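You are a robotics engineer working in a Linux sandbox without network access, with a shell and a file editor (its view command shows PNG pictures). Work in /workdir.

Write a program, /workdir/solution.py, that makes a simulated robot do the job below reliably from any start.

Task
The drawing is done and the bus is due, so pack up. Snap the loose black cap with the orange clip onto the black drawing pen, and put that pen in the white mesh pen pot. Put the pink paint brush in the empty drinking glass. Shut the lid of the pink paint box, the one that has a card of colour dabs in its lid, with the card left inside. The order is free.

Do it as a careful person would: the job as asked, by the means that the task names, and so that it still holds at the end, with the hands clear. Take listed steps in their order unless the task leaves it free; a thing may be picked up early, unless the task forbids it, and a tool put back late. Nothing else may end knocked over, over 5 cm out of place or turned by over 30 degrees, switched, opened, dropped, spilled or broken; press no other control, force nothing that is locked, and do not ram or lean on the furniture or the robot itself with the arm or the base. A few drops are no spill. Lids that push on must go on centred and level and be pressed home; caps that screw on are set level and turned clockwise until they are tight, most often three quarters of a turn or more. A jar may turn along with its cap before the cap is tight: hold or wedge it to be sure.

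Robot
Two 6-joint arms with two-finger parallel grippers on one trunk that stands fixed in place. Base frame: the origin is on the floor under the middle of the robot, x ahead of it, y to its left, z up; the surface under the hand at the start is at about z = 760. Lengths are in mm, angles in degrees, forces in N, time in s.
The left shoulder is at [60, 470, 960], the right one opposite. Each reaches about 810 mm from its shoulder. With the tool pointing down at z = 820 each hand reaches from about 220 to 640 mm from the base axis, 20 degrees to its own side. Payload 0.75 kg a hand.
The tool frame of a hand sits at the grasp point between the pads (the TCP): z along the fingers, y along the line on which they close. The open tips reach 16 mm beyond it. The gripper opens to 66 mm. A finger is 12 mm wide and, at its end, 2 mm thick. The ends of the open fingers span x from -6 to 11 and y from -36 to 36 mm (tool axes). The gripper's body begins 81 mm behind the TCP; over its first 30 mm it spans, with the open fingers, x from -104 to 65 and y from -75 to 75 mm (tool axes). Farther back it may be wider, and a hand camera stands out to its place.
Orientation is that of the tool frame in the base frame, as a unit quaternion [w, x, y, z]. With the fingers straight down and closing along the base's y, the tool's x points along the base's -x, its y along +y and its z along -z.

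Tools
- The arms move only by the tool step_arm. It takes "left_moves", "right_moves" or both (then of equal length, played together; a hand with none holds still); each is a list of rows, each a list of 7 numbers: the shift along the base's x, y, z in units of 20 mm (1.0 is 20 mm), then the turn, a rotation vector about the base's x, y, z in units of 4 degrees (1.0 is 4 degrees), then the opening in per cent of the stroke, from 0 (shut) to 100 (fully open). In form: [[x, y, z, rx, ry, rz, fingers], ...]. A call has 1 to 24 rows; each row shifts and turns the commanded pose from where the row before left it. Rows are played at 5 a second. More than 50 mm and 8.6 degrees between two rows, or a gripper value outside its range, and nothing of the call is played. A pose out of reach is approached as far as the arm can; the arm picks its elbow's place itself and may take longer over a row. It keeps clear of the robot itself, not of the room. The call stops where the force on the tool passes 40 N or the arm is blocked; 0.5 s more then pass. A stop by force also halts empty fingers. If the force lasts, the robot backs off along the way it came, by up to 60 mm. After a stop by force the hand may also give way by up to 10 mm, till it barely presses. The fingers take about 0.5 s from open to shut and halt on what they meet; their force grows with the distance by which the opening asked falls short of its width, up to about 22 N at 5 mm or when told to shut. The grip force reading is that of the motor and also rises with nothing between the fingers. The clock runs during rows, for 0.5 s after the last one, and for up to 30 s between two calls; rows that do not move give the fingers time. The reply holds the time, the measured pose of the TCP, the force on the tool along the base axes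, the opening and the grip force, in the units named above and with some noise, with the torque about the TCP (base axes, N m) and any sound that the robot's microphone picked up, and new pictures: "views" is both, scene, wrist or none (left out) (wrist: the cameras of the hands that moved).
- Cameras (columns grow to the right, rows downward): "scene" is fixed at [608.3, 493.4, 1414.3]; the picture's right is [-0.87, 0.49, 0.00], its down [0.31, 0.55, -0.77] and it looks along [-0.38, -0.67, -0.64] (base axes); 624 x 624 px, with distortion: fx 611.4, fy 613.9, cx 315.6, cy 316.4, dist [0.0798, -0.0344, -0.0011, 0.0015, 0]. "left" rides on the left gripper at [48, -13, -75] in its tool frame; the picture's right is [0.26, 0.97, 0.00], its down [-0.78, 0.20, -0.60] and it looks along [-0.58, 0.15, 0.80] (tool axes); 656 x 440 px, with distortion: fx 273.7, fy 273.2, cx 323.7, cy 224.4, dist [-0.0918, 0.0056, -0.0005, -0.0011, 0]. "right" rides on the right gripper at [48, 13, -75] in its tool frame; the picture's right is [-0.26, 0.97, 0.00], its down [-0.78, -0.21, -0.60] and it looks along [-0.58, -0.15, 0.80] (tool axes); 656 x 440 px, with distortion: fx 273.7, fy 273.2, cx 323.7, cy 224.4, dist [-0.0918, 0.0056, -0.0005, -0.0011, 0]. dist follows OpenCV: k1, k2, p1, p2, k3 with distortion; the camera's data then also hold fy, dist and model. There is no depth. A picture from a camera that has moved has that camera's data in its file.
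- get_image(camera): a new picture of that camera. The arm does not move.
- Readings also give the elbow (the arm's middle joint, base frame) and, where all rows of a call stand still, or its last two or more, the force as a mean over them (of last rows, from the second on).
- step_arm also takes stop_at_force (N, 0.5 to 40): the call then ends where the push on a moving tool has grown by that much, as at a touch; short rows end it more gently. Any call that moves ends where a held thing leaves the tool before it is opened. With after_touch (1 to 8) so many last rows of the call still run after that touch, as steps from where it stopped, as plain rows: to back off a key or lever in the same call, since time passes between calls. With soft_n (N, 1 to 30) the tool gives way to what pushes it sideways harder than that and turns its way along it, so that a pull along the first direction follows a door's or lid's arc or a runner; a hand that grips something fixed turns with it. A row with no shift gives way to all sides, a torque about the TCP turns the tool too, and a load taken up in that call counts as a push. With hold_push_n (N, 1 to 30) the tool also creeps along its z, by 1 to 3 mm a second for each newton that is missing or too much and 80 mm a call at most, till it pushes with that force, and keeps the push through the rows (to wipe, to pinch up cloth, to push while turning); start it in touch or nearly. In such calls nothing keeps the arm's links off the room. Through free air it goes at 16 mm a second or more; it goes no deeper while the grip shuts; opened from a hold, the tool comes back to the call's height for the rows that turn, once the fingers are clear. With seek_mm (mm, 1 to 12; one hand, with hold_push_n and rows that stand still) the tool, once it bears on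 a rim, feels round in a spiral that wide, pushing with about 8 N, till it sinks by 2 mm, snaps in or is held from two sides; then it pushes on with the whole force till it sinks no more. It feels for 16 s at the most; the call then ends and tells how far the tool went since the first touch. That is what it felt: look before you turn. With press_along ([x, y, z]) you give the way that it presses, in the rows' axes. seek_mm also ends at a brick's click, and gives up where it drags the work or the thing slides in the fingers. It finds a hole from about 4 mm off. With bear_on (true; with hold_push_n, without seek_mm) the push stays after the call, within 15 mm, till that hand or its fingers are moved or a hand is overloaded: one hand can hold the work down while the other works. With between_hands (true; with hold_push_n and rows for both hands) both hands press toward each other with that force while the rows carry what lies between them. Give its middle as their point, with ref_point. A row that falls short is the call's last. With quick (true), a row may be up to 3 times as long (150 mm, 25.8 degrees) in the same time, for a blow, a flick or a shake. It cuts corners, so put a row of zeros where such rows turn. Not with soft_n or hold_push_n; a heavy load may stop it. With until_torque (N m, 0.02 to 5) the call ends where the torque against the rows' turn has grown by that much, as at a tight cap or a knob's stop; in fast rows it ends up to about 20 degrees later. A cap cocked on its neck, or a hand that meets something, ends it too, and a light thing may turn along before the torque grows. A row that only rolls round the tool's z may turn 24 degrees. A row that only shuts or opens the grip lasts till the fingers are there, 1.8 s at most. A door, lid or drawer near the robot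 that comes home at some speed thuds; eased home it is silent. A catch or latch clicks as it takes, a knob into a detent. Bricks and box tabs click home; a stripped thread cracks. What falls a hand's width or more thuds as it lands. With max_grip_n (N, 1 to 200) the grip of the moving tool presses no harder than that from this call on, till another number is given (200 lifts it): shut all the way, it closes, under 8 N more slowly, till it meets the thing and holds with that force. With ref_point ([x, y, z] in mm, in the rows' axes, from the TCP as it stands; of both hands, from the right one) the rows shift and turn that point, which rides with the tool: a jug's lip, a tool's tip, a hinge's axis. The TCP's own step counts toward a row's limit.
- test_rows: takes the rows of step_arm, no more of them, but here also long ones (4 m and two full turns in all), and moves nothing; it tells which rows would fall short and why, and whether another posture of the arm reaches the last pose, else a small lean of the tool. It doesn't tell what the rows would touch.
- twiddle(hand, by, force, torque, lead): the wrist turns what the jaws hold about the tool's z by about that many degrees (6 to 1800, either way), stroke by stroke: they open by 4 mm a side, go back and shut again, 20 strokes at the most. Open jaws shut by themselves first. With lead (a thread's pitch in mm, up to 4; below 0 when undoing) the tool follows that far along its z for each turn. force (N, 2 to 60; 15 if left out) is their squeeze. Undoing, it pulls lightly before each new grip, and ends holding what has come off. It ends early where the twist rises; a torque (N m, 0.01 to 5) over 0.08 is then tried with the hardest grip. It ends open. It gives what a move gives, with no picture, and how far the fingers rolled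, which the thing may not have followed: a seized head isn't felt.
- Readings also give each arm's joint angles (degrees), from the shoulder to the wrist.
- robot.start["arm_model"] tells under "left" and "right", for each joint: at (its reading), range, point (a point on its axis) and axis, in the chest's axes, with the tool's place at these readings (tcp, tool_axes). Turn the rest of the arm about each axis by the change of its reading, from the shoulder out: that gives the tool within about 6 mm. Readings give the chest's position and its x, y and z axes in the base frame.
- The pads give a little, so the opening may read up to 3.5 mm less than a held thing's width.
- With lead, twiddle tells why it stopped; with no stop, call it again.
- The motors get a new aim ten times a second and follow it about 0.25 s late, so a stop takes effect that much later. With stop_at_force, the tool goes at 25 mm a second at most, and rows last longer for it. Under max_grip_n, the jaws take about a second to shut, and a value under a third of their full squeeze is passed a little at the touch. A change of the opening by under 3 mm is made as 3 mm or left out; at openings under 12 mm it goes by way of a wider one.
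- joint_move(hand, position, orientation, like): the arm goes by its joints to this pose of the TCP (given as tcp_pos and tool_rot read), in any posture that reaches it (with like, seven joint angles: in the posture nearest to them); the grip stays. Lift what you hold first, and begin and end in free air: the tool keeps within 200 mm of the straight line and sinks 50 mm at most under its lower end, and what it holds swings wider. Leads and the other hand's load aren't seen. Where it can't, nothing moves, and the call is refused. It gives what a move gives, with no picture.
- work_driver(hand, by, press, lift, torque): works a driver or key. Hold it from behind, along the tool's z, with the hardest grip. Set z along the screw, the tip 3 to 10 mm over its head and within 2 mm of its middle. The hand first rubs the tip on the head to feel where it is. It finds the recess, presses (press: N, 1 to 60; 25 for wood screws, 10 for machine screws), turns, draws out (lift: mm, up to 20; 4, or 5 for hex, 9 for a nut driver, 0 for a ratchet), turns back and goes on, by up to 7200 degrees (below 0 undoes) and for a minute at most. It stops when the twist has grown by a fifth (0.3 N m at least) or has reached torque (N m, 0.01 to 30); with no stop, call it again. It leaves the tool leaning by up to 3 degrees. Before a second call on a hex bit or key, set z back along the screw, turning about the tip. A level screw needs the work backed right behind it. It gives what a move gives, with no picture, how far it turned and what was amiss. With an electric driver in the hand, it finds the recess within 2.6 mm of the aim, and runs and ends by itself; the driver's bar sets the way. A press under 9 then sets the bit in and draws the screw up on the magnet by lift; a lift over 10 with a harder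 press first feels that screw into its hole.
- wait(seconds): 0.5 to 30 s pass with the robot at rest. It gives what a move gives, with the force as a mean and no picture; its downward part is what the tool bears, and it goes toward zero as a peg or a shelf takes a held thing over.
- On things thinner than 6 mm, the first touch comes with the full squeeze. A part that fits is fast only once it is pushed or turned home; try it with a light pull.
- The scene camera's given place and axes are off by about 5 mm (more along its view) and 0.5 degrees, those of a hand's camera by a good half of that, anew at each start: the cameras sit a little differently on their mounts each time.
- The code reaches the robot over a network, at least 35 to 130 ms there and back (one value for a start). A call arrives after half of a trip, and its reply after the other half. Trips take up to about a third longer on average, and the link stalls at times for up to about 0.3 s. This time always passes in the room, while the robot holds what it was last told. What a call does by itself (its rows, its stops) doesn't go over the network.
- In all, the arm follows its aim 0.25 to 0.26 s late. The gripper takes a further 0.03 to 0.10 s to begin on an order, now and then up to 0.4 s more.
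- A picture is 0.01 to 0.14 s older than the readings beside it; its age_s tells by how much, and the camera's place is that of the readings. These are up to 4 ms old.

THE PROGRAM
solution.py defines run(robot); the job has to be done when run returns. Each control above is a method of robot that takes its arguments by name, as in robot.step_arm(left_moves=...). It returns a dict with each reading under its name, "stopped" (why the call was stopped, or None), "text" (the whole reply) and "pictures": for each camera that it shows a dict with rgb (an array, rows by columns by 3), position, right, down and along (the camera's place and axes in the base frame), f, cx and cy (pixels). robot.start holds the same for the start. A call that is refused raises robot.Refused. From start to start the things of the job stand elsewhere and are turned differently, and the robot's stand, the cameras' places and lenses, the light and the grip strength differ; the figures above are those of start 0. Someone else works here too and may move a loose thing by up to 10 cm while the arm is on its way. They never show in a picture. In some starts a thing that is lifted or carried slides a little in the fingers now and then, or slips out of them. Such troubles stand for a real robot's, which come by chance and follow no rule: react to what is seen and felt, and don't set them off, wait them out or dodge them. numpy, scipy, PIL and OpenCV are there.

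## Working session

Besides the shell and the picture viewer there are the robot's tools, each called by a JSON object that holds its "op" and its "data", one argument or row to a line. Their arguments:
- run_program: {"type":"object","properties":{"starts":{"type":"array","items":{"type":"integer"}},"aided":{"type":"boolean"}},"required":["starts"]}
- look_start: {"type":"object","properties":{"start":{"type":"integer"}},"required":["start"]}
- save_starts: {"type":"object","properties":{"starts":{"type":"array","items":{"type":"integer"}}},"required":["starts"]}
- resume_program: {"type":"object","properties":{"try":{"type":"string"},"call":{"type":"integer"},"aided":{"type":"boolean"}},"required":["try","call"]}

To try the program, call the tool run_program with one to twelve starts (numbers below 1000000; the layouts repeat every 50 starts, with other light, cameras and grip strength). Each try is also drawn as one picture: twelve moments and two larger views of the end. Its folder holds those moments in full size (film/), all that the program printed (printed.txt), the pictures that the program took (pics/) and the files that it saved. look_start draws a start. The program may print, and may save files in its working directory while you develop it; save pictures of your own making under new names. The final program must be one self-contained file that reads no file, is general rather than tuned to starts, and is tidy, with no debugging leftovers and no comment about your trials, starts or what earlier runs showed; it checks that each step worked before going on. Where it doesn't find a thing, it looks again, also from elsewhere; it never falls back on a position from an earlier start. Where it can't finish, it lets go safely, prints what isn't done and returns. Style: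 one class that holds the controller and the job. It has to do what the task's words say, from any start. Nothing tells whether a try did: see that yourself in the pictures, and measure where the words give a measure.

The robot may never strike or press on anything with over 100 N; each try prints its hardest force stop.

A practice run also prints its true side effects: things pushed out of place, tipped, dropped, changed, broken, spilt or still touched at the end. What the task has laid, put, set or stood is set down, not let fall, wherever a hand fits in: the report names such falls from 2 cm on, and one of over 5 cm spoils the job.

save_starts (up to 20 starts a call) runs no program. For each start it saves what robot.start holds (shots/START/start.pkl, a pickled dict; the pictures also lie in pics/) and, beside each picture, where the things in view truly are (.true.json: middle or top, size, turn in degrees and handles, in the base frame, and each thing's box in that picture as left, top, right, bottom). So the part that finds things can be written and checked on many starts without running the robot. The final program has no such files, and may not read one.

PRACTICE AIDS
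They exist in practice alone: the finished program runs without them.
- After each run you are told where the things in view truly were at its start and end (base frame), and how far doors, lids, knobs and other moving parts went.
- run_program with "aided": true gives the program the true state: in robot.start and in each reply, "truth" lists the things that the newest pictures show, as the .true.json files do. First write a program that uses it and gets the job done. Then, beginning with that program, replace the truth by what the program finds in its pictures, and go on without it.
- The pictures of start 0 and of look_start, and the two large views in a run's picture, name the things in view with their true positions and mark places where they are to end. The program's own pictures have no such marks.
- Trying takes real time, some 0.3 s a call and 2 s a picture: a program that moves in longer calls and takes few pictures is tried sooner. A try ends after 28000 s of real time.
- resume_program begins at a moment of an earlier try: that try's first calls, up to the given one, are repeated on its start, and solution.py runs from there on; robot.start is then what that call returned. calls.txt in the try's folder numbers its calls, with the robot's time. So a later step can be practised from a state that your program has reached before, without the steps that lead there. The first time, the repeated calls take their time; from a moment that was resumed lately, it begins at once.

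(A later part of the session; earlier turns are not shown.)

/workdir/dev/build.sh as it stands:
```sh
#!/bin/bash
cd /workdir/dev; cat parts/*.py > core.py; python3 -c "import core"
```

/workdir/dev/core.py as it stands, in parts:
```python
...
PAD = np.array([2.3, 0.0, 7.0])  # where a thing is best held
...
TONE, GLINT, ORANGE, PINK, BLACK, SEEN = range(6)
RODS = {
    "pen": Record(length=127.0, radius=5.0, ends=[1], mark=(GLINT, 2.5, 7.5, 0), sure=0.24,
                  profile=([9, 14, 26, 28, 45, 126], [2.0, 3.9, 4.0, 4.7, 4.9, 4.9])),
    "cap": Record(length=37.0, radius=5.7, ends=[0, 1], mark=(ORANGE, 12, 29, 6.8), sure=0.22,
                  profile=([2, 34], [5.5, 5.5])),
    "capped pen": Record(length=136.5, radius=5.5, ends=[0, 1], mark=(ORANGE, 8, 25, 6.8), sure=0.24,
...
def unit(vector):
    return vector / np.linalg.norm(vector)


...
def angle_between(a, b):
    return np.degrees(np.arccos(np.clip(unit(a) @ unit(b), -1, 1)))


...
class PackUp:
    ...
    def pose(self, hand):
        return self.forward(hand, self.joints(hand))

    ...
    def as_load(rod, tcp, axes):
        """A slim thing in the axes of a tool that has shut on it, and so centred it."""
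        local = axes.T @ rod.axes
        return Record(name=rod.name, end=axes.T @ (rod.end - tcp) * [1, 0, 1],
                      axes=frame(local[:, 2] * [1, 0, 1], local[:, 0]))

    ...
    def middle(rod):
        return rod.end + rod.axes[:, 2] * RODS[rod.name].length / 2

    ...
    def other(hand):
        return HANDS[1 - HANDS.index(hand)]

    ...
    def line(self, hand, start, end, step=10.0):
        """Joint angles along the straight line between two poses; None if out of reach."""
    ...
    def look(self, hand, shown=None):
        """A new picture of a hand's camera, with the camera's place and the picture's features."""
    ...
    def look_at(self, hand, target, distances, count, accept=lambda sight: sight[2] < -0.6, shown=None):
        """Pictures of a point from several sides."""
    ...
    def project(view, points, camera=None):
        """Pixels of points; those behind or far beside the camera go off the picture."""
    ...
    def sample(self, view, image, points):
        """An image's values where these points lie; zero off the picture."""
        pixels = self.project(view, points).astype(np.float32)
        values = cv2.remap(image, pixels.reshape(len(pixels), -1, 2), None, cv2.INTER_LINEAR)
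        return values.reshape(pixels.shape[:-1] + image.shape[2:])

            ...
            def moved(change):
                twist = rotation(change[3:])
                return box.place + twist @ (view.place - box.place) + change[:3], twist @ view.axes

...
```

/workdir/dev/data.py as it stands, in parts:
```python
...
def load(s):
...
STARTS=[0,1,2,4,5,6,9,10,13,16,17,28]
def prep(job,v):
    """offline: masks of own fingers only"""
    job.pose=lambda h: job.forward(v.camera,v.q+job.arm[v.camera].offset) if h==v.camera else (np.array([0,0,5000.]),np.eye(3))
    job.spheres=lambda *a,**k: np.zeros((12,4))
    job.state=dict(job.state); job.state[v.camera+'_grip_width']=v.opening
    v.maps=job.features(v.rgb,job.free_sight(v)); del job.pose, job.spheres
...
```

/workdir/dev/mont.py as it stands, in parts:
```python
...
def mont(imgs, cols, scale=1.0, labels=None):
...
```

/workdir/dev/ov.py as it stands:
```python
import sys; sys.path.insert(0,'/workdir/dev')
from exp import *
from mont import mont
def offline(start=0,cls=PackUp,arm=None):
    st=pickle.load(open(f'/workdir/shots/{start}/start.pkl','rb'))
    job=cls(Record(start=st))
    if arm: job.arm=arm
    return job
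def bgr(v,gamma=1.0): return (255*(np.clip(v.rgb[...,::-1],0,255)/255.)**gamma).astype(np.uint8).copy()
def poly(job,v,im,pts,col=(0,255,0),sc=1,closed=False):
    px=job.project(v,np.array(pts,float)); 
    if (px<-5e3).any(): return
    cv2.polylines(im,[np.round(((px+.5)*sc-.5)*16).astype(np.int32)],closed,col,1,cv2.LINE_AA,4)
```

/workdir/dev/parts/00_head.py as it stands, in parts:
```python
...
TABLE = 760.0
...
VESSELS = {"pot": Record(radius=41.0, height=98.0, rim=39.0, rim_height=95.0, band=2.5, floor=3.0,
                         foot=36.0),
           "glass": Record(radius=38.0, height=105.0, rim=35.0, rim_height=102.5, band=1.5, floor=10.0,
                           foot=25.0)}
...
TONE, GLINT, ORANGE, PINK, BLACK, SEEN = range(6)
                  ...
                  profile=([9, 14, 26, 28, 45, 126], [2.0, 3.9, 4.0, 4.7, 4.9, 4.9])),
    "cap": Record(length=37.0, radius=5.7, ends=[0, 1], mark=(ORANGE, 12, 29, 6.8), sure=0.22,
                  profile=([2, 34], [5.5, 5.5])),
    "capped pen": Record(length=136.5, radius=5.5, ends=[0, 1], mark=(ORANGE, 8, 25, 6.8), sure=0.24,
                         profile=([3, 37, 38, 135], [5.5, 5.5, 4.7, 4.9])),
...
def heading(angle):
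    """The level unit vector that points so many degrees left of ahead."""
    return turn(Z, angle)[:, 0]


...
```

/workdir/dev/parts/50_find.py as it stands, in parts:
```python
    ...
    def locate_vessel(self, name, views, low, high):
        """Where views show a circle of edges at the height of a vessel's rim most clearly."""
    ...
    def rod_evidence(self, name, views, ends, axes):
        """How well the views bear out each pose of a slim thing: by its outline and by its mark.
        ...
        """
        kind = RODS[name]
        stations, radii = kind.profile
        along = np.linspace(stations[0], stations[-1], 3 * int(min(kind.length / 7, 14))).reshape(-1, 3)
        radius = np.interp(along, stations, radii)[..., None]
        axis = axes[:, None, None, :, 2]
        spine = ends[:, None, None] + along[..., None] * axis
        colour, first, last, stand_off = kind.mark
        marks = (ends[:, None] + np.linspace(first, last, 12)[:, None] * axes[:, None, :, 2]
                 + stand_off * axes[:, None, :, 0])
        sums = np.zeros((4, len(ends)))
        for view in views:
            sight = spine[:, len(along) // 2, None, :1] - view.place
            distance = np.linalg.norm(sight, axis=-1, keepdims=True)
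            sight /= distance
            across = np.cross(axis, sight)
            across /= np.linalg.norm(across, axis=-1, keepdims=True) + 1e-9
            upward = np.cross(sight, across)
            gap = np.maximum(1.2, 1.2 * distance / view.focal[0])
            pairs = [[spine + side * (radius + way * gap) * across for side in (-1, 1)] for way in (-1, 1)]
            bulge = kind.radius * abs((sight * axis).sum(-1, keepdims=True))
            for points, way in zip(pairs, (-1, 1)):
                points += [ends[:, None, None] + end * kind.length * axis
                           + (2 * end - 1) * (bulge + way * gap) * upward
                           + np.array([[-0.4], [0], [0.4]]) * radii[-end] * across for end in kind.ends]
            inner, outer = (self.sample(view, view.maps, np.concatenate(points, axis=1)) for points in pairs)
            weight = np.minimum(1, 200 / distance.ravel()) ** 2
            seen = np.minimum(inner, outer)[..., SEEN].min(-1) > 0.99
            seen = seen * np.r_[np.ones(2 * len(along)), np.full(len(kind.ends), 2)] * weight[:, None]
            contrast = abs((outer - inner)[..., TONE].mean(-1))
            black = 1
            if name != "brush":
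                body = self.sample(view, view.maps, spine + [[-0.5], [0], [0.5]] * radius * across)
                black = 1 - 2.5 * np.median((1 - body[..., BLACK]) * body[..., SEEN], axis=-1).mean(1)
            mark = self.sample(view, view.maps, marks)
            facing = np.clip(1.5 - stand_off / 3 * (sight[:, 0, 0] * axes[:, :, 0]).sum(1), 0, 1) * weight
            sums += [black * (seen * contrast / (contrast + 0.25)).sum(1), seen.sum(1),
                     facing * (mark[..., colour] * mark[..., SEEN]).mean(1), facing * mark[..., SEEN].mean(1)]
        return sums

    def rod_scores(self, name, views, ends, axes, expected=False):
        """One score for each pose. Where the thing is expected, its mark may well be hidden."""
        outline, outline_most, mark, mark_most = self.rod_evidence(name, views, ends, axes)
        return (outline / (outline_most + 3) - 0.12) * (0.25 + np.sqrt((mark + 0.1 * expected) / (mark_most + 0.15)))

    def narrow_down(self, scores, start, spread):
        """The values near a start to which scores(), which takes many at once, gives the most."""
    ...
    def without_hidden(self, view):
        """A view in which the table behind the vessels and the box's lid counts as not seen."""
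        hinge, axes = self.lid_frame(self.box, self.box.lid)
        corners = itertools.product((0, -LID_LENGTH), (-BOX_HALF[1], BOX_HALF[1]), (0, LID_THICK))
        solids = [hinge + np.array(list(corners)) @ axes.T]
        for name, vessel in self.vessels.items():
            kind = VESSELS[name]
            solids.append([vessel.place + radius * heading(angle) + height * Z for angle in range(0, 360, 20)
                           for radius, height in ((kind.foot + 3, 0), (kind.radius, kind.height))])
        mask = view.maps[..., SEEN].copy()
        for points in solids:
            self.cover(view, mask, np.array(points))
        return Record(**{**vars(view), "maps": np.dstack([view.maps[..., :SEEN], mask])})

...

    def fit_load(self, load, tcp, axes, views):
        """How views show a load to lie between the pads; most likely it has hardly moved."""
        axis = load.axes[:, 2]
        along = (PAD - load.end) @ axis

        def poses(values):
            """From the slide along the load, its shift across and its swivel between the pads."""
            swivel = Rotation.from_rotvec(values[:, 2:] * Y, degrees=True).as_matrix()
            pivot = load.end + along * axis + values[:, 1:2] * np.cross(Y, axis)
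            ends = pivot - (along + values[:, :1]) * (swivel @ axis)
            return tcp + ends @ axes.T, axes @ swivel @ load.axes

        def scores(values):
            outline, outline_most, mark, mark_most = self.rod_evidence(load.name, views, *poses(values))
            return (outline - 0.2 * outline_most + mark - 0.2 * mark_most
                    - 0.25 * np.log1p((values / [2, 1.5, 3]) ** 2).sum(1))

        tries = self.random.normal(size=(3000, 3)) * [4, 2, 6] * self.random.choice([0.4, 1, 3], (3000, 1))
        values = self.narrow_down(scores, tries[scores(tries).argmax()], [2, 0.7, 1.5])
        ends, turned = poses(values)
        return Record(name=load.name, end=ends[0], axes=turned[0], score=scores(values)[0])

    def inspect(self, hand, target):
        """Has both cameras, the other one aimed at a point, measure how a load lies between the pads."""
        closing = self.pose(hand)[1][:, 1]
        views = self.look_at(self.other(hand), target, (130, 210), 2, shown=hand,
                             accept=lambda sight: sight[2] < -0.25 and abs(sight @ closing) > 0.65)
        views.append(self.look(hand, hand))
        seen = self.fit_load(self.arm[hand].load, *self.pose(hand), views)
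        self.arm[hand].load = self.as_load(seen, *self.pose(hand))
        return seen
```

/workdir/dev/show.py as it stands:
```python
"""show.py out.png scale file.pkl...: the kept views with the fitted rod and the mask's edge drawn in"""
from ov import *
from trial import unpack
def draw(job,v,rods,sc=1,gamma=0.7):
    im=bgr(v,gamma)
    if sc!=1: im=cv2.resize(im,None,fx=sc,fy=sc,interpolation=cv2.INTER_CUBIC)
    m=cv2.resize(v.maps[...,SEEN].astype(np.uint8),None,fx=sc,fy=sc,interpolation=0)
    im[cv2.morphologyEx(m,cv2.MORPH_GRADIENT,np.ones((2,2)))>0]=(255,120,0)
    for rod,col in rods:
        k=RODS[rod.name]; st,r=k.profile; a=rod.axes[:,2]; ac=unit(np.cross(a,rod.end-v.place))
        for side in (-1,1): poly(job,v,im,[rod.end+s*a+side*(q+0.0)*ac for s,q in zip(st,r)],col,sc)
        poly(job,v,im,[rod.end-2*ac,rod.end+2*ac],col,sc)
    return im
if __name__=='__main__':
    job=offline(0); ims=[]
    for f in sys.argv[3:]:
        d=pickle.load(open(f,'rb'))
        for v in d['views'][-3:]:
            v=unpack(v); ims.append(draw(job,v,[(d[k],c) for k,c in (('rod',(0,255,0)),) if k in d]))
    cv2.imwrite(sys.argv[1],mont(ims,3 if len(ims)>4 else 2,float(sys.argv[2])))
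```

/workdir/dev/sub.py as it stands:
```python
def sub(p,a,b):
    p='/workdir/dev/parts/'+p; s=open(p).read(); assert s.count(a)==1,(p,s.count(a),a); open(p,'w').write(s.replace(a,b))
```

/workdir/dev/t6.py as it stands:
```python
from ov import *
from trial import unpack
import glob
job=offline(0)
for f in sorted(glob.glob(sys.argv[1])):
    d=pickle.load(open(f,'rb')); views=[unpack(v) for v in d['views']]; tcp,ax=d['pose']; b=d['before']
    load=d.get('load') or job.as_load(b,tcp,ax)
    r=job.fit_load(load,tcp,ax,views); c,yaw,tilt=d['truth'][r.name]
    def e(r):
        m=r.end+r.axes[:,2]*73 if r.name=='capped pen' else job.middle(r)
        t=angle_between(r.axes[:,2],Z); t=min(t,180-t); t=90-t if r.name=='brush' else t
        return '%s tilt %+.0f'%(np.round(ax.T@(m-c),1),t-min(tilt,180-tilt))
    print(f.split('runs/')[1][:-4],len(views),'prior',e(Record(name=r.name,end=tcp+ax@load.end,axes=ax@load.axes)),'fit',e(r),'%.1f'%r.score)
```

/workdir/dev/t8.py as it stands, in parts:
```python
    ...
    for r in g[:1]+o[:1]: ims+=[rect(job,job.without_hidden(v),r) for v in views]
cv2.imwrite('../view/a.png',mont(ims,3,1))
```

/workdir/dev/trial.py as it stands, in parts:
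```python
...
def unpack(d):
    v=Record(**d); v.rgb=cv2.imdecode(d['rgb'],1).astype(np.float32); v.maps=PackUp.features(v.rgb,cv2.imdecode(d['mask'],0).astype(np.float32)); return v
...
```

View /workdir/view/a.png

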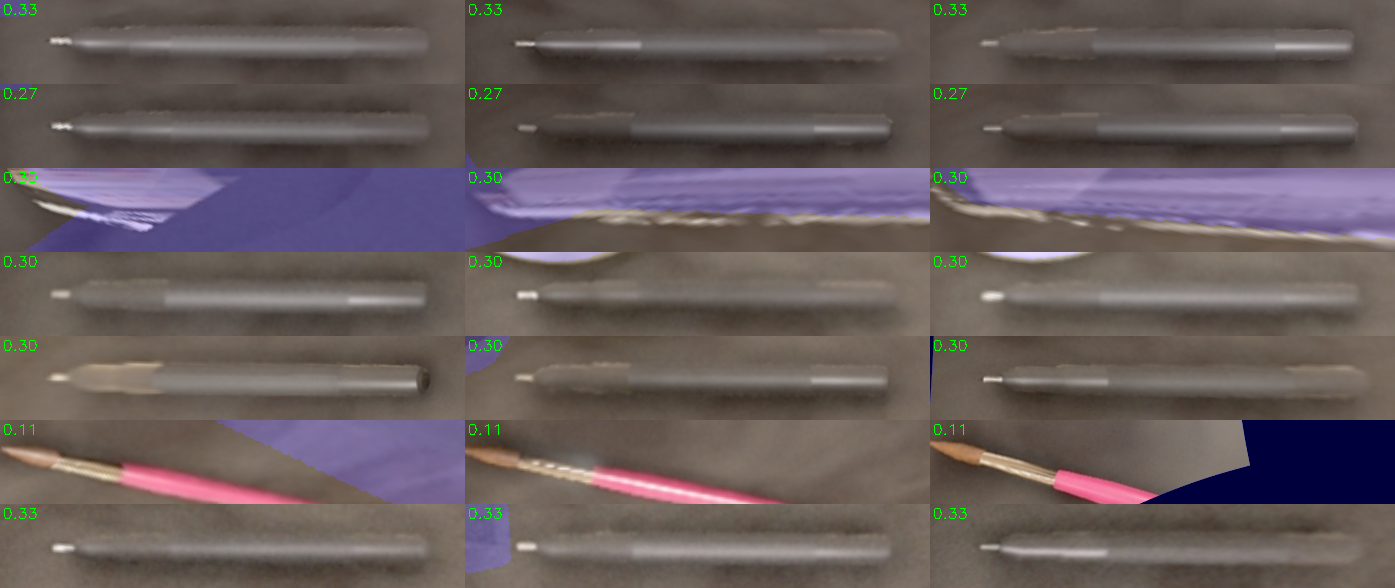

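```bash
cd /workdir/dev; export OMP_NUM_THREADS=1; python3 - <<'E'
from sub import sub
sub('50_find.py','''        marks = (ends[:, None] + np.linspace(first, last, 12)[:, None] * axes[:, None, :, 2]
                 + stand_off * axes[:, None, :, 0])
''','''        on_and_off = np.r_[np.linspace(first, last, 12), first - 8, first - 5, last + 5, last + 8]
        marks = ends[:, None] + on_and_off[:, None] * axes[:, None, :, 2] + stand_off * axes[:, None, :, 0]
''')
sub('50_find.py','''            facing = np.clip(1.5 - stand_off / 3 * (sight[:, 0, 0] * axes[:, :, 0]).sum(1), 0, 1) * weight
            sums += [black * (seen * contrast / (contrast + 0.25)).sum(1), seen.sum(1),
                     facing * (mark[..., colour] * mark[..., SEEN]).mean(1), facing * mark[..., SEEN].mean(1)]
''','''            shown = mark[..., colour] * mark[..., SEEN]
            shown = np.maximum(shown[:, :12].mean(1) - 0.7 * shown[:, 12:].mean(1), 0)
            facing = np.clip(1.5 - stand_off / 3 * (sight[:, 0, 0] * axes[:, :, 0]).sum(1), 0, 1) * weight
            sums += [black * (seen * contrast / (contrast + 0.25)).sum(1), seen.sum(1),
                     facing * shown, facing * mark[:, :12, SEEN].mean(1)]
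''')
sub('50_find.py','''        return (outline / (outline_most + 3) - 0.12) * (0.25''','''        doubt = 2 + min(RODS[name].length, 130) / 20
        return (outline / (outline_most + doubt) - 0.1) * (0.25''')
sub('50_find.py','((kind.foot + 3, 0), (kind.radius, kind.height))','((kind.foot + 8, 0), (kind.radius + 3, kind.height))')
E
./build.sh; time python3 t4.py sc
```

```text
 0 | pen 0.34 false 0.18 [0. 1.] | cap 0.24 false 0.08 [ 7. -1.] | brush 0.62 false 0.00 [ 1. -0.]
 1 | pen 0.26 false 0.12 [0. 0.] | cap 0.24 false 0.07 [-2.  2.] | brush 0.54 false 0.00 [-1.  0.]
 2 | pen 0.23 false 0.14 [ 1. -0.] | cap 0.11 false 0.07 [ 9. -7.] | brush 0.57 false 0.00 [1. 0.]
 4 | pen 0.26 false 0.14 [ 0. -0.] | cap 0.16 false 0.11 [ 8. -7.] | brush 0.59 false 0.00 [1. 0.]
 5 | pen 0.27 false 0.12 [-0. -0.] | cap 0.11 false 0.10 [-9. -4.] | brush 0.56 false 0.00 [ 0. -1.]
 6 | pen 0.27 false 0.12 [ 1. -0.] | cap 0.17 false 0.09 [-8. -6.] | brush 0.56 false 0.00 [ 0. -0.]
 9 | pen 0.26 false 0.00 [2. 0.] | cap 0.14 false 0.13 [-5. -1.] | brush 0.62 false 0.00 [2. 0.]
10 | pen 0.28 false 0.13 [1. 1.] | cap 0.11 false 0.10 [-8. -8.] | brush 0.56 false 0.00 [ 1. -0.]
13 | pen 0.25 false 0.10 [1. 1.] | cap 0.21 false 0.11 [-2.  1.] | brush 0.63 false 0.00 [0. 0.]
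16 | pen 0.19 false 0.12 [1. 0.] | cap 0.13 false 0.08 [1. 2.] | brush 0.53 false 0.00 [ 2. -1.]
17 | pen 0.18 false 0.15 [-0.  0.] | cap 0.07 false 0.06 [ 8. -6.] | brush 0.55 false 0.00 [-1. -1.]
28 | pen 0.22 false 0.15 [2. 1.] | cap 0.11 false 0.09 [10. -5.] | brush 0.54 false 0.45 [3. 1.]
022_start0/v01_find_pen 0.31 [0.2 1.  0. ] false 0.15 (was 0.35) [  1. -15.   0.]
022_start0/v03_find_cap 0.20 [1.6 1.6 0.5] false 0.12 (was 0.27) [ 15.   1. -12.]
022_start0/v12_find_brush 0.67 [ 0.5 -0.4  0.8] false 0.00 (was 0.71) 
022_start0/v14_find_brush 0.70 [ 1.  -1.4  0.8] false 0.00 (was 0.73) 
022_start0/v16_find_brush 0.69 [ 1.  -1.1  0.8] false 0.44 (was 0.73) [-2.  6.  1.]
026_start0/v01_find_pen 0.26 [-0.1  0.4  0. ] false 0.15 (was 0.28) [ -7. -16.   0.]
026_start0/v04_find_cap 0.29 [-1.   1.1  0.5] false 0.07 (was 0.37) [ -3.  -0. -12.]
026_start0/v13_find_brush 0.72 [ 0.1 -1.   0.8] false 0.00 (was 0.75) 
026_start16/v01_find_pen 0.29 [1.5 0.2 0. ] false 0.08 (was 0.30) [  3. -37.   0.]
026_start16/v04_find_cap 0.31 [1.3 1.7 0.5] false 0.16 (was 0.33) [ 10.   6. -12.]
026_start2/v01_find_pen 0.29 [1.5 0.8 0. ] false 0.11 (was 0.31) [-86. -83.   0.]
026_start2/v04_find_cap 0.36 [4.5 1.3 0.5] false 0.20 (was 0.43) [  61. -127.  -12.]
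026_start5/v01_find_pen 0.32 [-0.5 -0.1  0. ] false 0.13 (was 0.35) [ -0. -14.   0.]
026_start5/v03_find_cap 0.27 [0.1 1.5 0.5] false 0.06 (was 0.28) [-148.   22.    0.]
026_start5/v05_find_cap 0.28 [-0.5  1.1  0.5] false 0.12 (was 0.26) [ 14.   4. -12.]
026_start5/v12_find_brush 0.70 [-0.6 -1.1  0.8] false 0.00 (was 0.73) 
real	0m45.344s
user	1m22.332s
sys	0m6.961s
```

```bash
cd /workdir/dev; export OMP_NUM_THREADS=1; cat > t9.py <<'E'
from data import *
from trial import unpack
ims=[]
def rect(job,v,r,lo=-10,hi=48):
    a=r.axes[:,2]; ac=unit(np.cross(a,job.middle(r)-v.place))
    s,t=np.meshgrid(np.arange(lo,hi,1/5),np.arange(-14,14,1/5)); P=r.end+s[...,None]*a+t[...,None]*ac+r.axes[:,0]*6.8; im=job.sample(v,v.rgb,P)
    im=np.clip(255*(im[...,::-1]/255)**0.6,0,255).astype(np.uint8).copy()
    for k in range(-10,hi,5): x=int((k-lo)*5); cv2.line(im,(x,0),(x,14 if k%10==0 else 7),(0,0,255),1)
    cv2.putText(im,'%.0f el%.0f'%(angle_between((v.place-r.end)*[1,1,0],r.axes[:,0]),90-angle_between(v.place-r.end,Z)),(2,130),0,.5,(0,255,0)); return im
for f in sorted(glob.glob('../runs/02[26]*/v*find_cap*')):
    d=pickle.load(open(f,'rb')); job=offline(0)
    ims+=[rect(job,unpack(v),d['rod']) for v in d['views'][-3:]]
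cv2.imwrite('../view/a.png',mont(ims,6,1))
E
python3 t9.py
```

```text
(no output)
```

View /workdir/view/a.png

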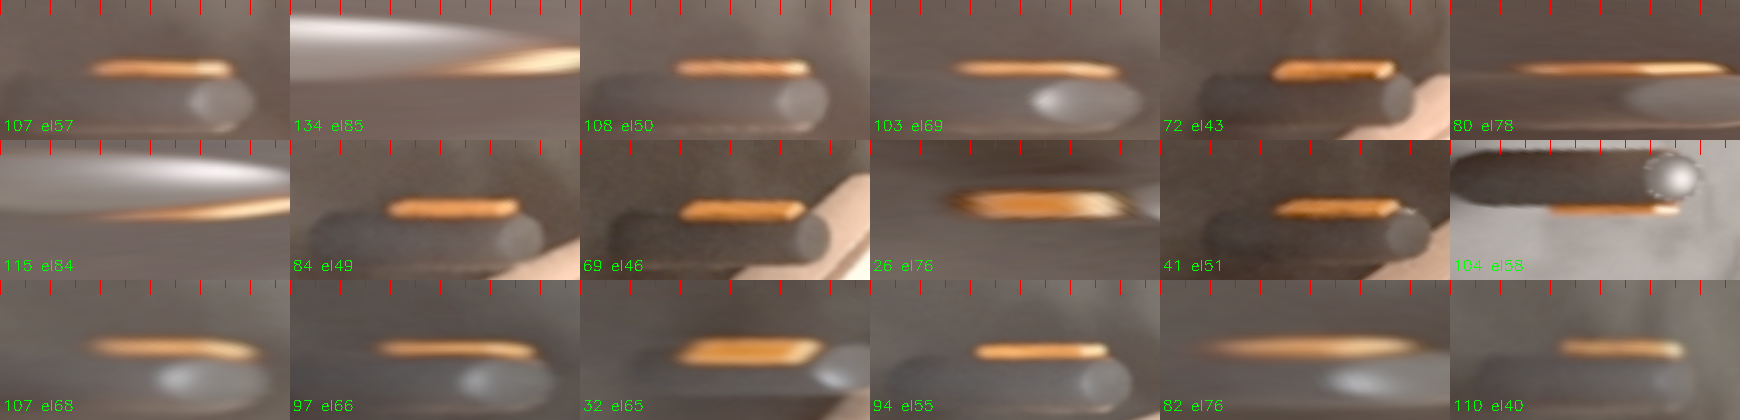

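```bash
cd /workdir/dev; export OMP_NUM_THREADS=1; python3 - <<'E'
from sub import sub
sub('50_find.py','- 0.7 * shown[:, 12:].mean(1), 0)','- 0.7 * (stand_off == 0) * shown[:, 12:].mean(1), 0)')
sub('00_head.py','(ORANGE, 12, 29, 6.8)','(ORANGE, 14, 32, 6.8)')
sub('00_head.py','(ORANGE, 8, 25, 6.8)','(ORANGE, 5, 23, 6.8)')
E
./build.sh; time python3 t4.py sc | grep -v "find_pen\|find_brush" | sed 's/| pen.*| cap/cap/; s/| brush.*//'
cat > t10.py <<'E'
from data import *
R=[]
for s in STARTS:
    D=load(s); job=D.job; job.vessels={}; job.rods={}
    for a in job.arm.values(): a.load=None
    for v in D.cal: v.opening=66
    for v in D.views+D.cal: prep(job,v)
    for n,k in (('pot','pen pot'),('glass','drinking')):
        c=D.w(D.T(k)['centre']); kind=VESSELS[n]; top=np.r_[c[:2],TABLE+kind.rim_height]
        for v in D.views+D.cal:
            ring=np.array([top+kind.rim*heading(a) for a in range(0,360,15)]); vis=job.sample(v,v.maps,ring)[:,SEEN].mean()
            d=np.linalg.norm(top-v.place); el=90-angle_between(v.place-top,Z)
            if vis<.9 or d>480 or el<20: continue
            w=[v]*int(max(1,round((d/200)**2)))
            r=job.locate_vessel(n,w,top-12,top+12)
            R.append((n,d,el,r.score,np.linalg.norm((r.place-c)[:2]),s,np.median([job.locate_vessel(n,w,top+80*heading(a)-12,top+80*heading(a)+12).score for a in (0,90,180,270)]),max(job.locate_vessel(n,w,top+80*heading(a)-12,top+80*heading(a)+12).score for a in (0,90,180,270))))
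for n in VESSELS:
  for lo,hi in ((0,200),(200,300),(300,380),(380,480)):
    for e0,e1 in ((20,32),(32,45),(45,90)):
        r=np.array([x[3:] for x in R if x[0]==n and lo<=x[1]<hi and e0<=x[2]<e1])
        if len(r): print(n,lo,hi,'el',e0,e1,'n',len(r),'score min %.2f med %.2f'%(r[:,0].min(),np.median(r[:,0])),'err med %.1f max %.1f'%(np.median(r[:,1]),r[:,1].max()),'false med %.2f max %.2f'%(np.median(r[:,3]),r[:,4].max()))
E
python3 t10.py
```

```text
 0 cap 0.25 false 0.08 [ 7. -1.] 
 1 cap 0.25 false 0.07 [-1.  2.] 
 2 cap 0.12 false 0.07 [-8. -6.] 
 4 cap 0.16 false 0.15 [ 8. -7.] 
 5 cap 0.11 false 0.10 [-9. -4.] 
 6 cap 0.17 false 0.11 [-8. -6.] 
 9 cap 0.15 false 0.13 [-5. -1.] 
10 cap 0.12 false 0.13 [-8. -8.] 
13 cap 0.22 false 0.11 [-2.  2.] 
16 cap 0.13 false 0.07 [1. 2.] 
17 cap 0.09 false 0.07 [ 9. -8.] 
28 cap 0.14 false 0.09 [-5. -9.] 
022_start0/v03_find_cap 0.20 [1.6 1.6 0.5] false 0.10 (was 0.27) [ 21. -12. -12.]
026_start0/v04_find_cap 0.30 [-0.9  1.1  0.5] false 0.15 (was 0.37) [ 22.   9. -12.]
026_start16/v04_find_cap 0.32 [1.1 2.3 0.5] false 0.18 (was 0.33) [ 18.  12. -12.]
026_start2/v04_find_cap 0.37 [4.5 1.3 0.5] false 0.21 (was 0.43) [  47. -126.  -12.]
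026_start5/v03_find_cap 0.27 [0.1 1.5 0.5] false 0.09 (was 0.28) [ 10.   9. -12.]
026_start5/v05_find_cap 0.28 [-0.3  1.3  0.5] false 0.12 (was 0.26) [ 14.   4. -12.]
pot 0 200 el 45 90 n 4 score min 0.39 med 0.44 err med 1.8 max 2.1 false med 0.00 max 0.13
pot 200 300 el 20 32 n 2 score min 0.32 med 0.33 err med 2.4 max 3.4 false med 0.10 max 0.28
pot 200 300 el 32 45 n 3 score min 0.29 med 0.39 err med 3.0 max 5.4 false med 0.00 max 0.22
pot 200 300 el 45 90 n 1 score min 0.43 med 0.43 err med 2.1 max 2.1 false med 0.00 max 0.11
pot 300 380 el 20 32 n 5 score min 0.23 med 0.33 err med 2.1 max 3.4 false med 0.11 max 0.22
pot 300 380 el 32 45 n 9 score min 0.30 med 0.40 err med 0.0 max 2.1 false med 0.09 max 0.30
pot 380 480 el 20 32 n 15 score min 0.19 med 0.28 err med 4.7 max 10.8 false med 0.10 max 0.29
glass 0 200 el 45 90 n 9 score min 0.25 med 0.33 err med 2.1 max 3.4 false med 0.22 max 0.40
glass 200 300 el 20 32 n 1 score min 0.45 med 0.45 err med 3.0 max 3.0 false med 0.26 max 0.28
glass 200 300 el 32 45 n 5 score min 0.26 med 0.32 err med 3.0 max 3.4 false med 0.20 max 0.26
glass 200 300 el 45 90 n 2 score min 0.33 med 0.34 err med 1.5 max 1.5 false med 0.21 max 0.28
glass 300 380 el 20 32 n 2 score min 0.23 med 0.26 err med 34.7 max 67.8 false med 0.19 max 0.23
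glass 380 480 el 20 32 n 4 score min 0.20 med 0.25 err med 5.3 max 8.7 false med 0.22 max 0.32
real	0m43.943s
user	1m19.707s
sys	0m6.759s
```

```bash
cd /workdir/dev; export OMP_NUM_THREADS=1; python3 - <<'E'
from sub import sub
sub('50_find.py','if name != "brush":\n                body','if "pen" in name:\n                body')
E
./build.sh; python3 t4.py sc | grep -v "find_pen\|find_brush" | sed 's/| pen.*| cap/cap/; s/| brush.*//'
python3 - <<'E'
from show import *
import glob
job=offline(0); ims=[]; N=260
for f in ['026_start16/v07','026_start16/v09','026_start16/v11','026_start2/v07','026_start2/v09','026_start5/v08']:
    d=pickle.load(open(f'../runs/{f}_inspect_pen.pkl','rb')); views=[unpack(v) for v in d['views']]; tcp,ax=d['pose']
    r=job.fit_load(d['load'],tcp,ax,views)
    for v in views:
        im=draw(job,v,[(r,(0,255,0))],2)
        c=job.project(v,(r.end+r.axes[:,2]*20)[None])[0]*2; c=np.clip(c,[N//2,N//2],[1312-N//2,880-N//2]).astype(int)
        ims.append(im[c[1]-N//2:c[1]+N//2,c[0]-N//2:c[0]+N//2])
cv2.imwrite('../view/a.png',mont(ims,6,1))
E
```

```text
 0 cap 0.39 false 0.10 [0. 1.] 
 1 cap 0.30 false 0.13 [-0.  2.] 
 2 cap 0.34 false 0.19 [1. 0.] 
 4 cap 0.36 false 0.19 [0. 2.] 
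 5 cap 0.39 false 0.20 [-0.  1.] 
 6 cap 0.33 false 0.18 [-2. -1.] 
 9 cap 0.31 false 0.18 [1. 1.] 
10 cap 0.30 false 0.18 [-1. -1.] 
13 cap 0.28 false 0.17 [-1. -0.] 
16 cap 0.19 false 0.25 [2. 1.] 
17 cap 0.25 false 0.16 [0. 1.] 
28 cap 0.28 false 0.12 [3. 1.] 
022_start0/v03_find_cap 0.28 [0.3 1.2 0.5] false 0.16 (was 0.27) [ 12.   1. -12.]
026_start0/v04_find_cap 0.39 [-0.4  1.1  0.5] false 0.17 (was 0.37) [ 31.  14. -12.]
026_start16/v04_find_cap 0.36 [0.9 1.9 0.5] false 0.20 (was 0.33) [ 21.  15. -12.]
026_start2/v04_find_cap 0.46 [1.  1.7 0.5] false 0.20 (was 0.43) [ 13.   9. -12.]
026_start5/v03_find_cap 0.29 [0.8 1.3 0.5] false 0.12 (was 0.28) [ 11.   9. -12.]
026_start5/v05_find_cap 0.28 [-0.3  1.3  0.5] false 0.12 (was 0.26) [ 14.   3. -12.]
```

View /workdir/view/a.png

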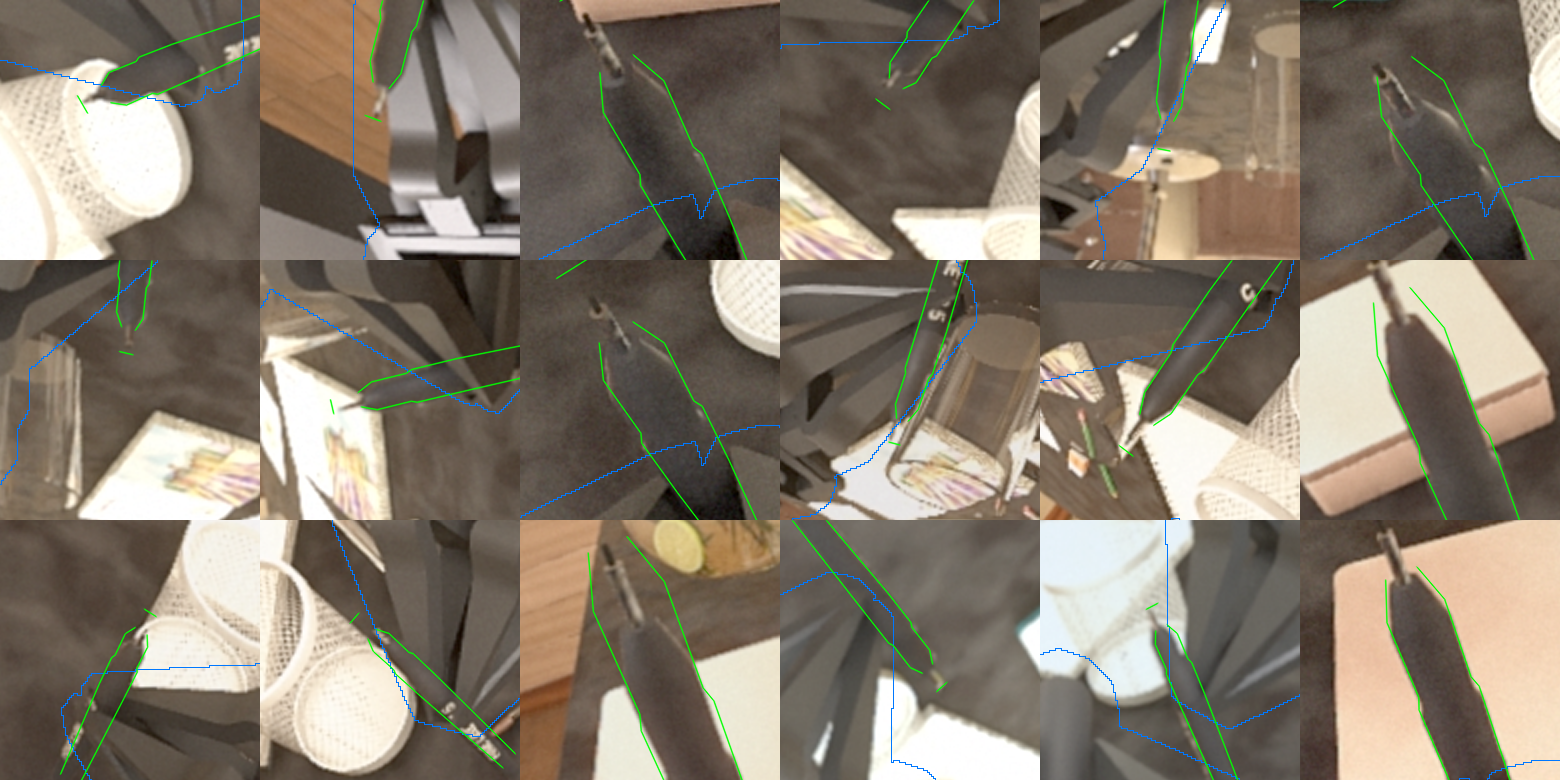

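```bash
cd /workdir/dev; export OMP_NUM_THREADS=1; python3 - <<'E'
from sub import sub
s=open('parts/50_find.py').read()
i=s.index('    def fit_load(')
s=s[:i]+'''    def fit_load(self, load, tcp, axes, views):
        """How views show a load to lie between the pads; most likely it has hardly moved."""
        axis = load.axes[:, 2]
        along = (PAD - load.end) @ axis

        def poses(values):
            """From the slide along the load, its shifts across and towards a pad, and its swivel."""
            swivel = Rotation.from_rotvec(values[:, 3:] * Y, degrees=True).as_matrix()
            pivot = load.end * [1, 0, 1] + along * axis + values[:, 1:3] @ [np.cross(Y, axis), Y]
            ends = pivot - (along + values[:, :1]) * (swivel @ axis)
            return tcp + ends @ axes.T, axes @ swivel @ load.axes

        def scores(values):
            return (self.rod_support(load.name, views, *poses(values))
                    - 0.3 * np.log1p((values / [2, 1.5, 0.5, 3]) ** 2).sum(1))

        tries = self.random.normal(size=(4000, 4)) * [4, 2, 0.5, 6]
        tries[:, [0, 1, 3]] *= self.random.choice([0.4, 1, 3], (len(tries), 1))
        values = np.vstack([self.narrow_down(scores, start, [2, 0.7, 0.4, 1.5])
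                            for start in tries[np.argsort(-scores(tries))[:3]]])
        best = scores(values).argmax()
        ends, turned = poses(values)
        return Record(name=load.name, end=ends[best], axes=turned[best], score=scores(values)[best])

    def rod_support(self, name, views, ends, axes):
        """The evidence for each pose of a slim thing that is known to be there, less what chance would give."""
        outline, outline_most, mark, mark_most = self.rod_evidence(name, views, ends, axes)
        return outline - 0.2 * outline_most + 5 * (mark - 0.1 * mark_most)

    def inspect(self, hand, target):
        """Has both cameras, the other one aimed at a point, measure how a load lies between the pads."""
        closing = self.pose(hand)[1][:, 1]
        views = self.look_at(self.other(hand), target, (130, 210), 2, shown=hand,
                             accept=lambda sight: sight[2] < -0.25 and abs(sight @ closing) > 0.65)
        views.append(self.look(hand, hand))
        seen = self.fit_load(self.arm[hand].load, *self.pose(hand), views)
        self.arm[hand].load = self.as_load(seen, *self.pose(hand))
        return seen
'''
open('parts/50_find.py','w').write(s)
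E
./build.sh; cat > t11.py <<'E'
from show import *
import glob
job=offline(0); ims=[]; N=260
for f in ['026_start16/v07','026_start16/v09','026_start16/v11','026_start2/v07','026_start2/v09','026_start5/v08']:
    d=pickle.load(open(f'../runs/{f}_inspect_pen.pkl','rb')); views=[unpack(v) for v in d['views']]; tcp,ax=d['pose']
    r=job.fit_load(d['load'],tcp,ax,views); print(f,ax.T@(r.end-tcp))
    for v in views:
        im=draw(job,v,[(r,(0,255,0))],2)
        c=job.project(v,(r.end+r.axes[:,2]*20)[None])[0]*2; c=np.clip(c,[N//2,N//2],[1312-N//2,880-N//2]).astype(int)
        ims.append(im[c[1]-N//2:c[1]+N//2,c[0]-N//2:c[0]+N//2])
cv2.imwrite('../view/a.png',mont(ims,6,1))
E
python3 t11.py; time python3 t6.py '../runs/026*/*inspect_*[ns]*.pkl' | grep -v "_cap "
```

```text
026_start16/v07 [ 47.83   0.16 -18.48]
026_start16/v09 [ 43.02  -0.12 -20.79]
026_start16/v11 [ 46.29  -0.23 -23.36]
026_start2/v07 [57.79 -0.08 -9.18]
026_start2/v09 [ 62.46  -0.15 -11.  ]
026_start5/v08 [52.22  0.46 -2.86]
026_start0/v07_inspect_pen 3 prior [1.4 0.1 9.7] tilt -40 fit [ 1.2  0.1 -0.1] tilt -2 3.5
026_start0/v09_inspect_pen 3 prior [ 2.6  1.4 -2.8] tilt +1 fit [1.4 1.1 1.7] tilt -1 8.8
026_start0/v10_inspect_cappedpen 3 prior [-2.9 -0.2  2.9] tilt -1 fit [-0.5  0.7  0.9] tilt +0 21.3
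026_start0/v12_inspect_cappedpen 3 prior [ 3.2 -1.7 -2.3] tilt +0 fit [ 0.7 -1.8 -0.2] tilt +1 23.8
026_start16/v03_inspect_pen 3 prior [-2.2  0.2 -0.2] tilt -0 fit [-1.6  0.7  1.4] tilt -0 16.2
026_start16/v07_inspect_pen 3 prior [-3.2  0.9  0.4] tilt -1 fit [-0.4  1.  -0.5] tilt -1 3.5
026_start16/v09_inspect_pen 3 prior [ 1.4  0.8 -1.6] tilt -7 fit [-1.2  0.7  1.5] tilt -2 1.3
026_start16/v11_inspect_pen 3 prior [ 1.8  1.2 -0.3] tilt -1 fit [3.  1.  0.1] tilt +0 5.6
026_start2/v03_inspect_pen 3 prior [-0.6 -0.5  0.2] tilt -0 fit [-0.9 -1.6 -0.6] tilt +1 18.4
026_start2/v07_inspect_pen 3 prior [ 1.   1.2 -1.5] tilt +1 fit [ 1.9  1.1 -1.4] tilt +3 6.8
026_start2/v09_inspect_pen 3 prior [ 3.6  1.3 -2.1] tilt -3 fit [ 5.9  1.2 -3.2] tilt -3 6.0
026_start2/v11_inspect_pen 3 prior [ 7.9  0.8 -2.5] tilt +3 fit [2.4 1.2 0.3] tilt +2 2.6
026_start5/v08_inspect_pen 3 prior [ 0.9 -0.2 -2.8] tilt +0 fit [ 0.3  0.2 -0.7] tilt +0 9.1
026_start5/v09_inspect_cappedpen 3 prior [-0.8 -0.4  0.1] tilt +0 fit [-0.8 -0.3 -1.7] tilt -0 17.6
026_start5/v11_inspect_cappedpen 3 prior [-2.7  1.4 -1.8] tilt -2 fit [0.7 1.9 1.5] tilt +2 19.1
026_start5/v15_inspect_brush 1 prior [-1.1  1.5 -1.2] tilt -7 fit [ 0.2  1.  -1.4] tilt -6 2.7
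real	0m9.411s
user	0m9.075s
sys	0m0.547s
```

View /workdir/view/a.png

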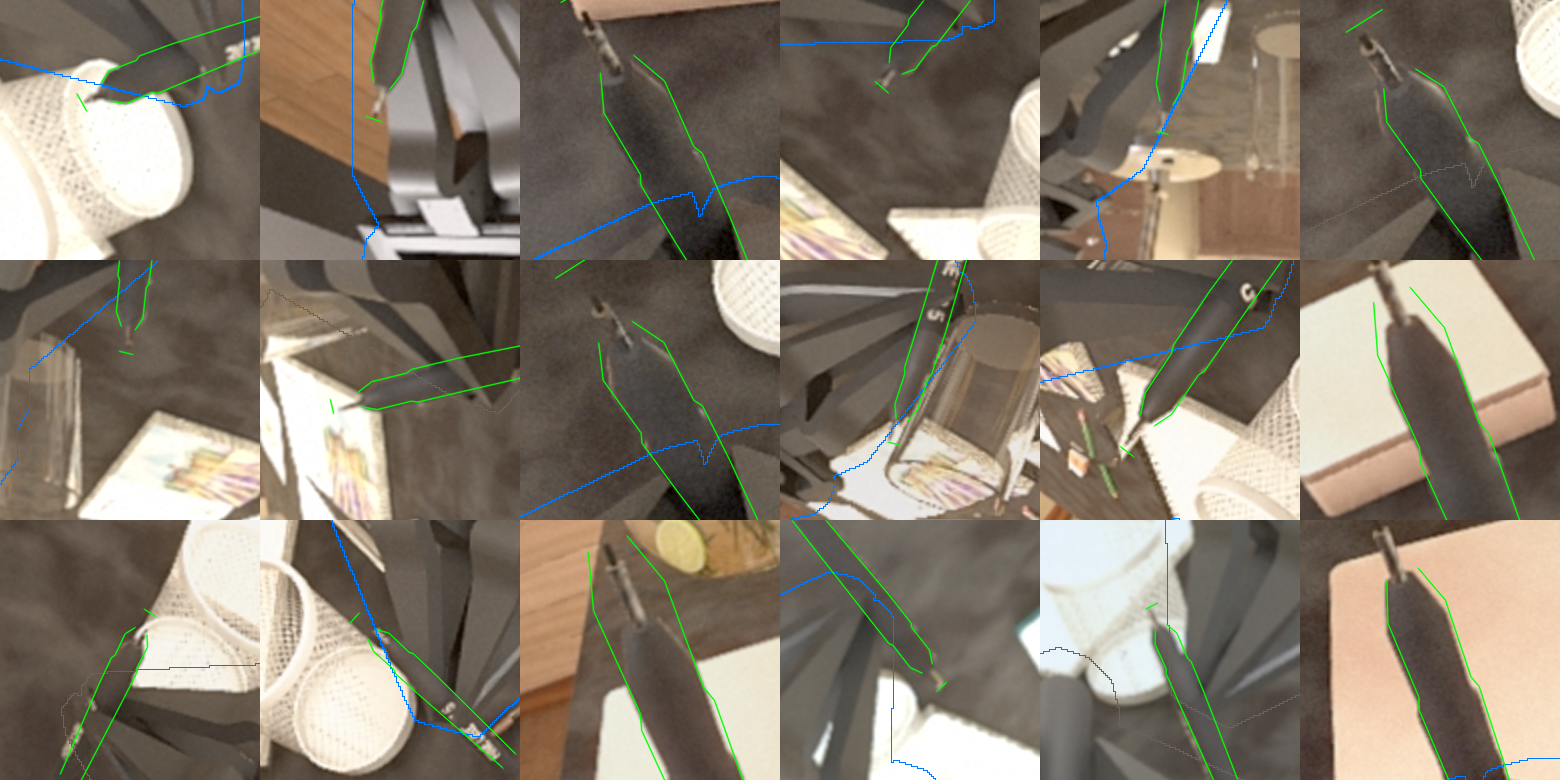

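```bash
cd /workdir/dev; export OMP_NUM_THREADS=1; python3 - <<'E'
from sub import sub
sub('50_find.py','gap = np.maximum(1.2, 1.2 * distance / view.focal[0])','gap = 0.3 + 1.2 * distance / view.focal[0]')
E
./build.sh; python3 t11.py;  python3 t6.py '../runs/026*/*inspect_*[ns]*.pkl' | grep -v "_cap "; python3 t4.py sc
```

```text
026_start16/v07 [ 46.7    0.18 -17.85]
026_start16/v09 [ 43.23  -0.13 -20.79]
026_start16/v11 [ 46.16  -0.49 -23.11]
026_start2/v07 [57.74  0.09 -9.19]
026_start2/v09 [56.75  0.1  -8.95]
026_start5/v08 [52.19  0.34 -2.43]
026_start0/v07_inspect_pen 3 prior [1.4 0.1 9.7] tilt -40 fit [1.4 0.2 0. ] tilt -2 3.4
026_start0/v09_inspect_pen 3 prior [ 2.6  1.4 -2.8] tilt +1 fit [0.9 1.3 1.7] tilt -1 8.4
026_start0/v10_inspect_cappedpen 3 prior [-2.9 -0.2  2.9] tilt -1 fit [-0.9  0.8  0.7] tilt +0 19.1
026_start0/v12_inspect_cappedpen 3 prior [ 3.2 -1.7 -2.3] tilt +0 fit [ 0.6 -1.8 -0.3] tilt +1 23.5
026_start16/v03_inspect_pen 3 prior [-2.2  0.2 -0.2] tilt -0 fit [-1.6  0.6  1.4] tilt -0 16.4
026_start16/v07_inspect_pen 3 prior [-3.2  0.9  0.4] tilt -1 fit [-1.8  1.   0.1] tilt -0 3.6
026_start16/v09_inspect_pen 3 prior [ 1.4  0.8 -1.6] tilt -7 fit [-1.5  0.7  1.4] tilt -2 1.4
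026_start16/v11_inspect_pen 3 prior [ 1.8  1.2 -0.3] tilt -1 fit [2.8 0.7 0.2] tilt -0 5.5
026_start2/v03_inspect_pen 3 prior [-0.6 -0.5  0.2] tilt -0 fit [-1.2 -1.4 -0.6] tilt +1 17.2
026_start2/v07_inspect_pen 3 prior [ 1.   1.2 -1.5] tilt +1 fit [ 1.9  1.3 -1.5] tilt +3 6.1
026_start2/v09_inspect_pen 3 prior [ 3.6  1.3 -2.1] tilt -3 fit [ 0.2  1.4 -1.4] tilt -3 5.8
026_start2/v11_inspect_pen 3 prior [ 7.9  0.8 -2.5] tilt +3 fit [-0.5  0.8  0.9] tilt +2 2.5
026_start5/v08_inspect_pen 3 prior [ 0.9 -0.2 -2.8] tilt +0 fit [ 0.3  0.1 -0.6] tilt +0 8.9
026_start5/v09_inspect_cappedpen 3 prior [-0.8 -0.4  0.1] tilt +0 fit [-0.7 -0.4 -1.8] tilt -0 17.2
026_start5/v11_inspect_cappedpen 3 prior [-2.7  1.4 -1.8] tilt -2 fit [0.6 2.  1.5] tilt +2 18.8
026_start5/v15_inspect_brush 1 prior [-1.1  1.5 -1.2] tilt -7 fit [ 0.   1.1 -1.4] tilt -6 2.7
 0 | pen 0.36 false 0.19 [0. 1.] | cap 0.41 false 0.11 [0. 1.] | brush 0.65 false 0.00 [ 1. -0.]
 1 | pen 0.28 false 0.00 [0. 0.] | cap 0.32 false 0.12 [-0.  2.] | brush 0.58 false 0.00 [-1.  0.]
 2 | pen 0.25 false 0.15 [-0. -0.] | cap 0.36 false 0.21 [1. 0.] | brush 0.61 false 0.00 [1. 0.]
 4 | pen 0.28 false 0.15 [ 0. -0.] | cap 0.39 false 0.20 [1. 2.] | brush 0.62 false 0.00 [0. 1.]
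 5 | pen 0.29 false 0.13 [-0. -0.] | cap 0.42 false 0.23 [-0.  1.] | brush 0.59 false 0.00 [ 0. -1.]
 6 | pen 0.29 false 0.13 [1. 0.] | cap 0.36 false 0.20 [-2. -1.] | brush 0.60 false 0.00 [ 0. -0.]
 9 | pen 0.28 false 0.13 [2. 0.] | cap 0.33 false 0.19 [0. 1.] | brush 0.65 false 0.00 [2. 0.]
10 | pen 0.30 false 0.14 [1. 1.] | cap 0.33 false 0.20 [-1. -1.] | brush 0.58 false 0.00 [ 1. -0.]
13 | pen 0.27 false 0.12 [0. 0.] | cap 0.32 false 0.19 [-1. -0.] | brush 0.66 false 0.00 [0. 0.]
16 | pen 0.21 false 0.14 [1. 0.] | cap 0.21 false 0.28 [1. 1.] | brush 0.57 false 0.00 [ 3. -1.]
17 | pen 0.20 false 0.17 [-0. -0.] | cap 0.27 false 0.17 [0. 1.] | brush 0.58 false 0.00 [-1. -0.]
28 | pen 0.25 false 0.17 [2. 1.] | cap 0.29 false 0.13 [2. 1.] | brush 0.57 false 0.49 [3. 1.]
022_start0/v01_find_pen 0.31 [0.2 1.  0. ] false 0.15 (was 0.35) [  1. -15.   0.]
022_start0/v03_find_cap 0.28 [0.3 1.3 0.5] false 0.17 (was 0.27) [ 12.   1. -12.]
022_start0/v12_find_brush 0.67 [ 0.5 -0.4  0.8] false 0.00 (was 0.71) 
022_start0/v14_find_brush 0.69 [ 1.  -1.4  0.8] false 0.00 (was 0.73) 
022_start0/v16_find_brush 0.69 [ 0.9 -1.1  0.8] false 0.44 (was 0.73) [-2.  6.  1.]
026_start0/v01_find_pen 0.26 [-0.1  0.4  0. ] false 0.15 (was 0.28) [ -7. -16.   0.]
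026_start0/v04_find_cap 0.38 [-0.3  1.   0.5] false 0.17 (was 0.37) [ 31.  14. -12.]
026_start0/v13_find_brush 0.71 [ 0.1 -1.1  0.8] false 0.00 (was 0.75) 
026_start16/v01_find_pen 0.30 [1.5 0.2 0. ] false 0.09 (was 0.30) [  3. -37.   0.]
026_start16/v04_find_cap 0.35 [0.8 1.7 0.5] false 0.20 (was 0.33) [ 22.  15. -12.]
026_start2/v01_find_pen 0.28 [1.5 0.8 0. ] false 0.10 (was 0.31) [-86. -83.   0.]
026_start2/v04_find_cap 0.44 [1.  1.6 0.5] false 0.19 (was 0.43) [ 13.   9. -12.]
026_start5/v01_find_pen 0.33 [-0.5 -0.1  0. ] false 0.14 (was 0.35) [ -0. -14.   0.]
026_start5/v03_find_cap 0.29 [0.8 1.3 0.5] false 0.12 (was 0.28) [ 11.   9. -12.]
026_start5/v05_find_cap 0.28 [-0.4  1.3  0.5] false 0.12 (was 0.26) [ 14.   4. -12.]
026_start5/v12_find_brush 0.70 [-0.5 -1.1  0.8] false 0.00 (was 0.73) 
```

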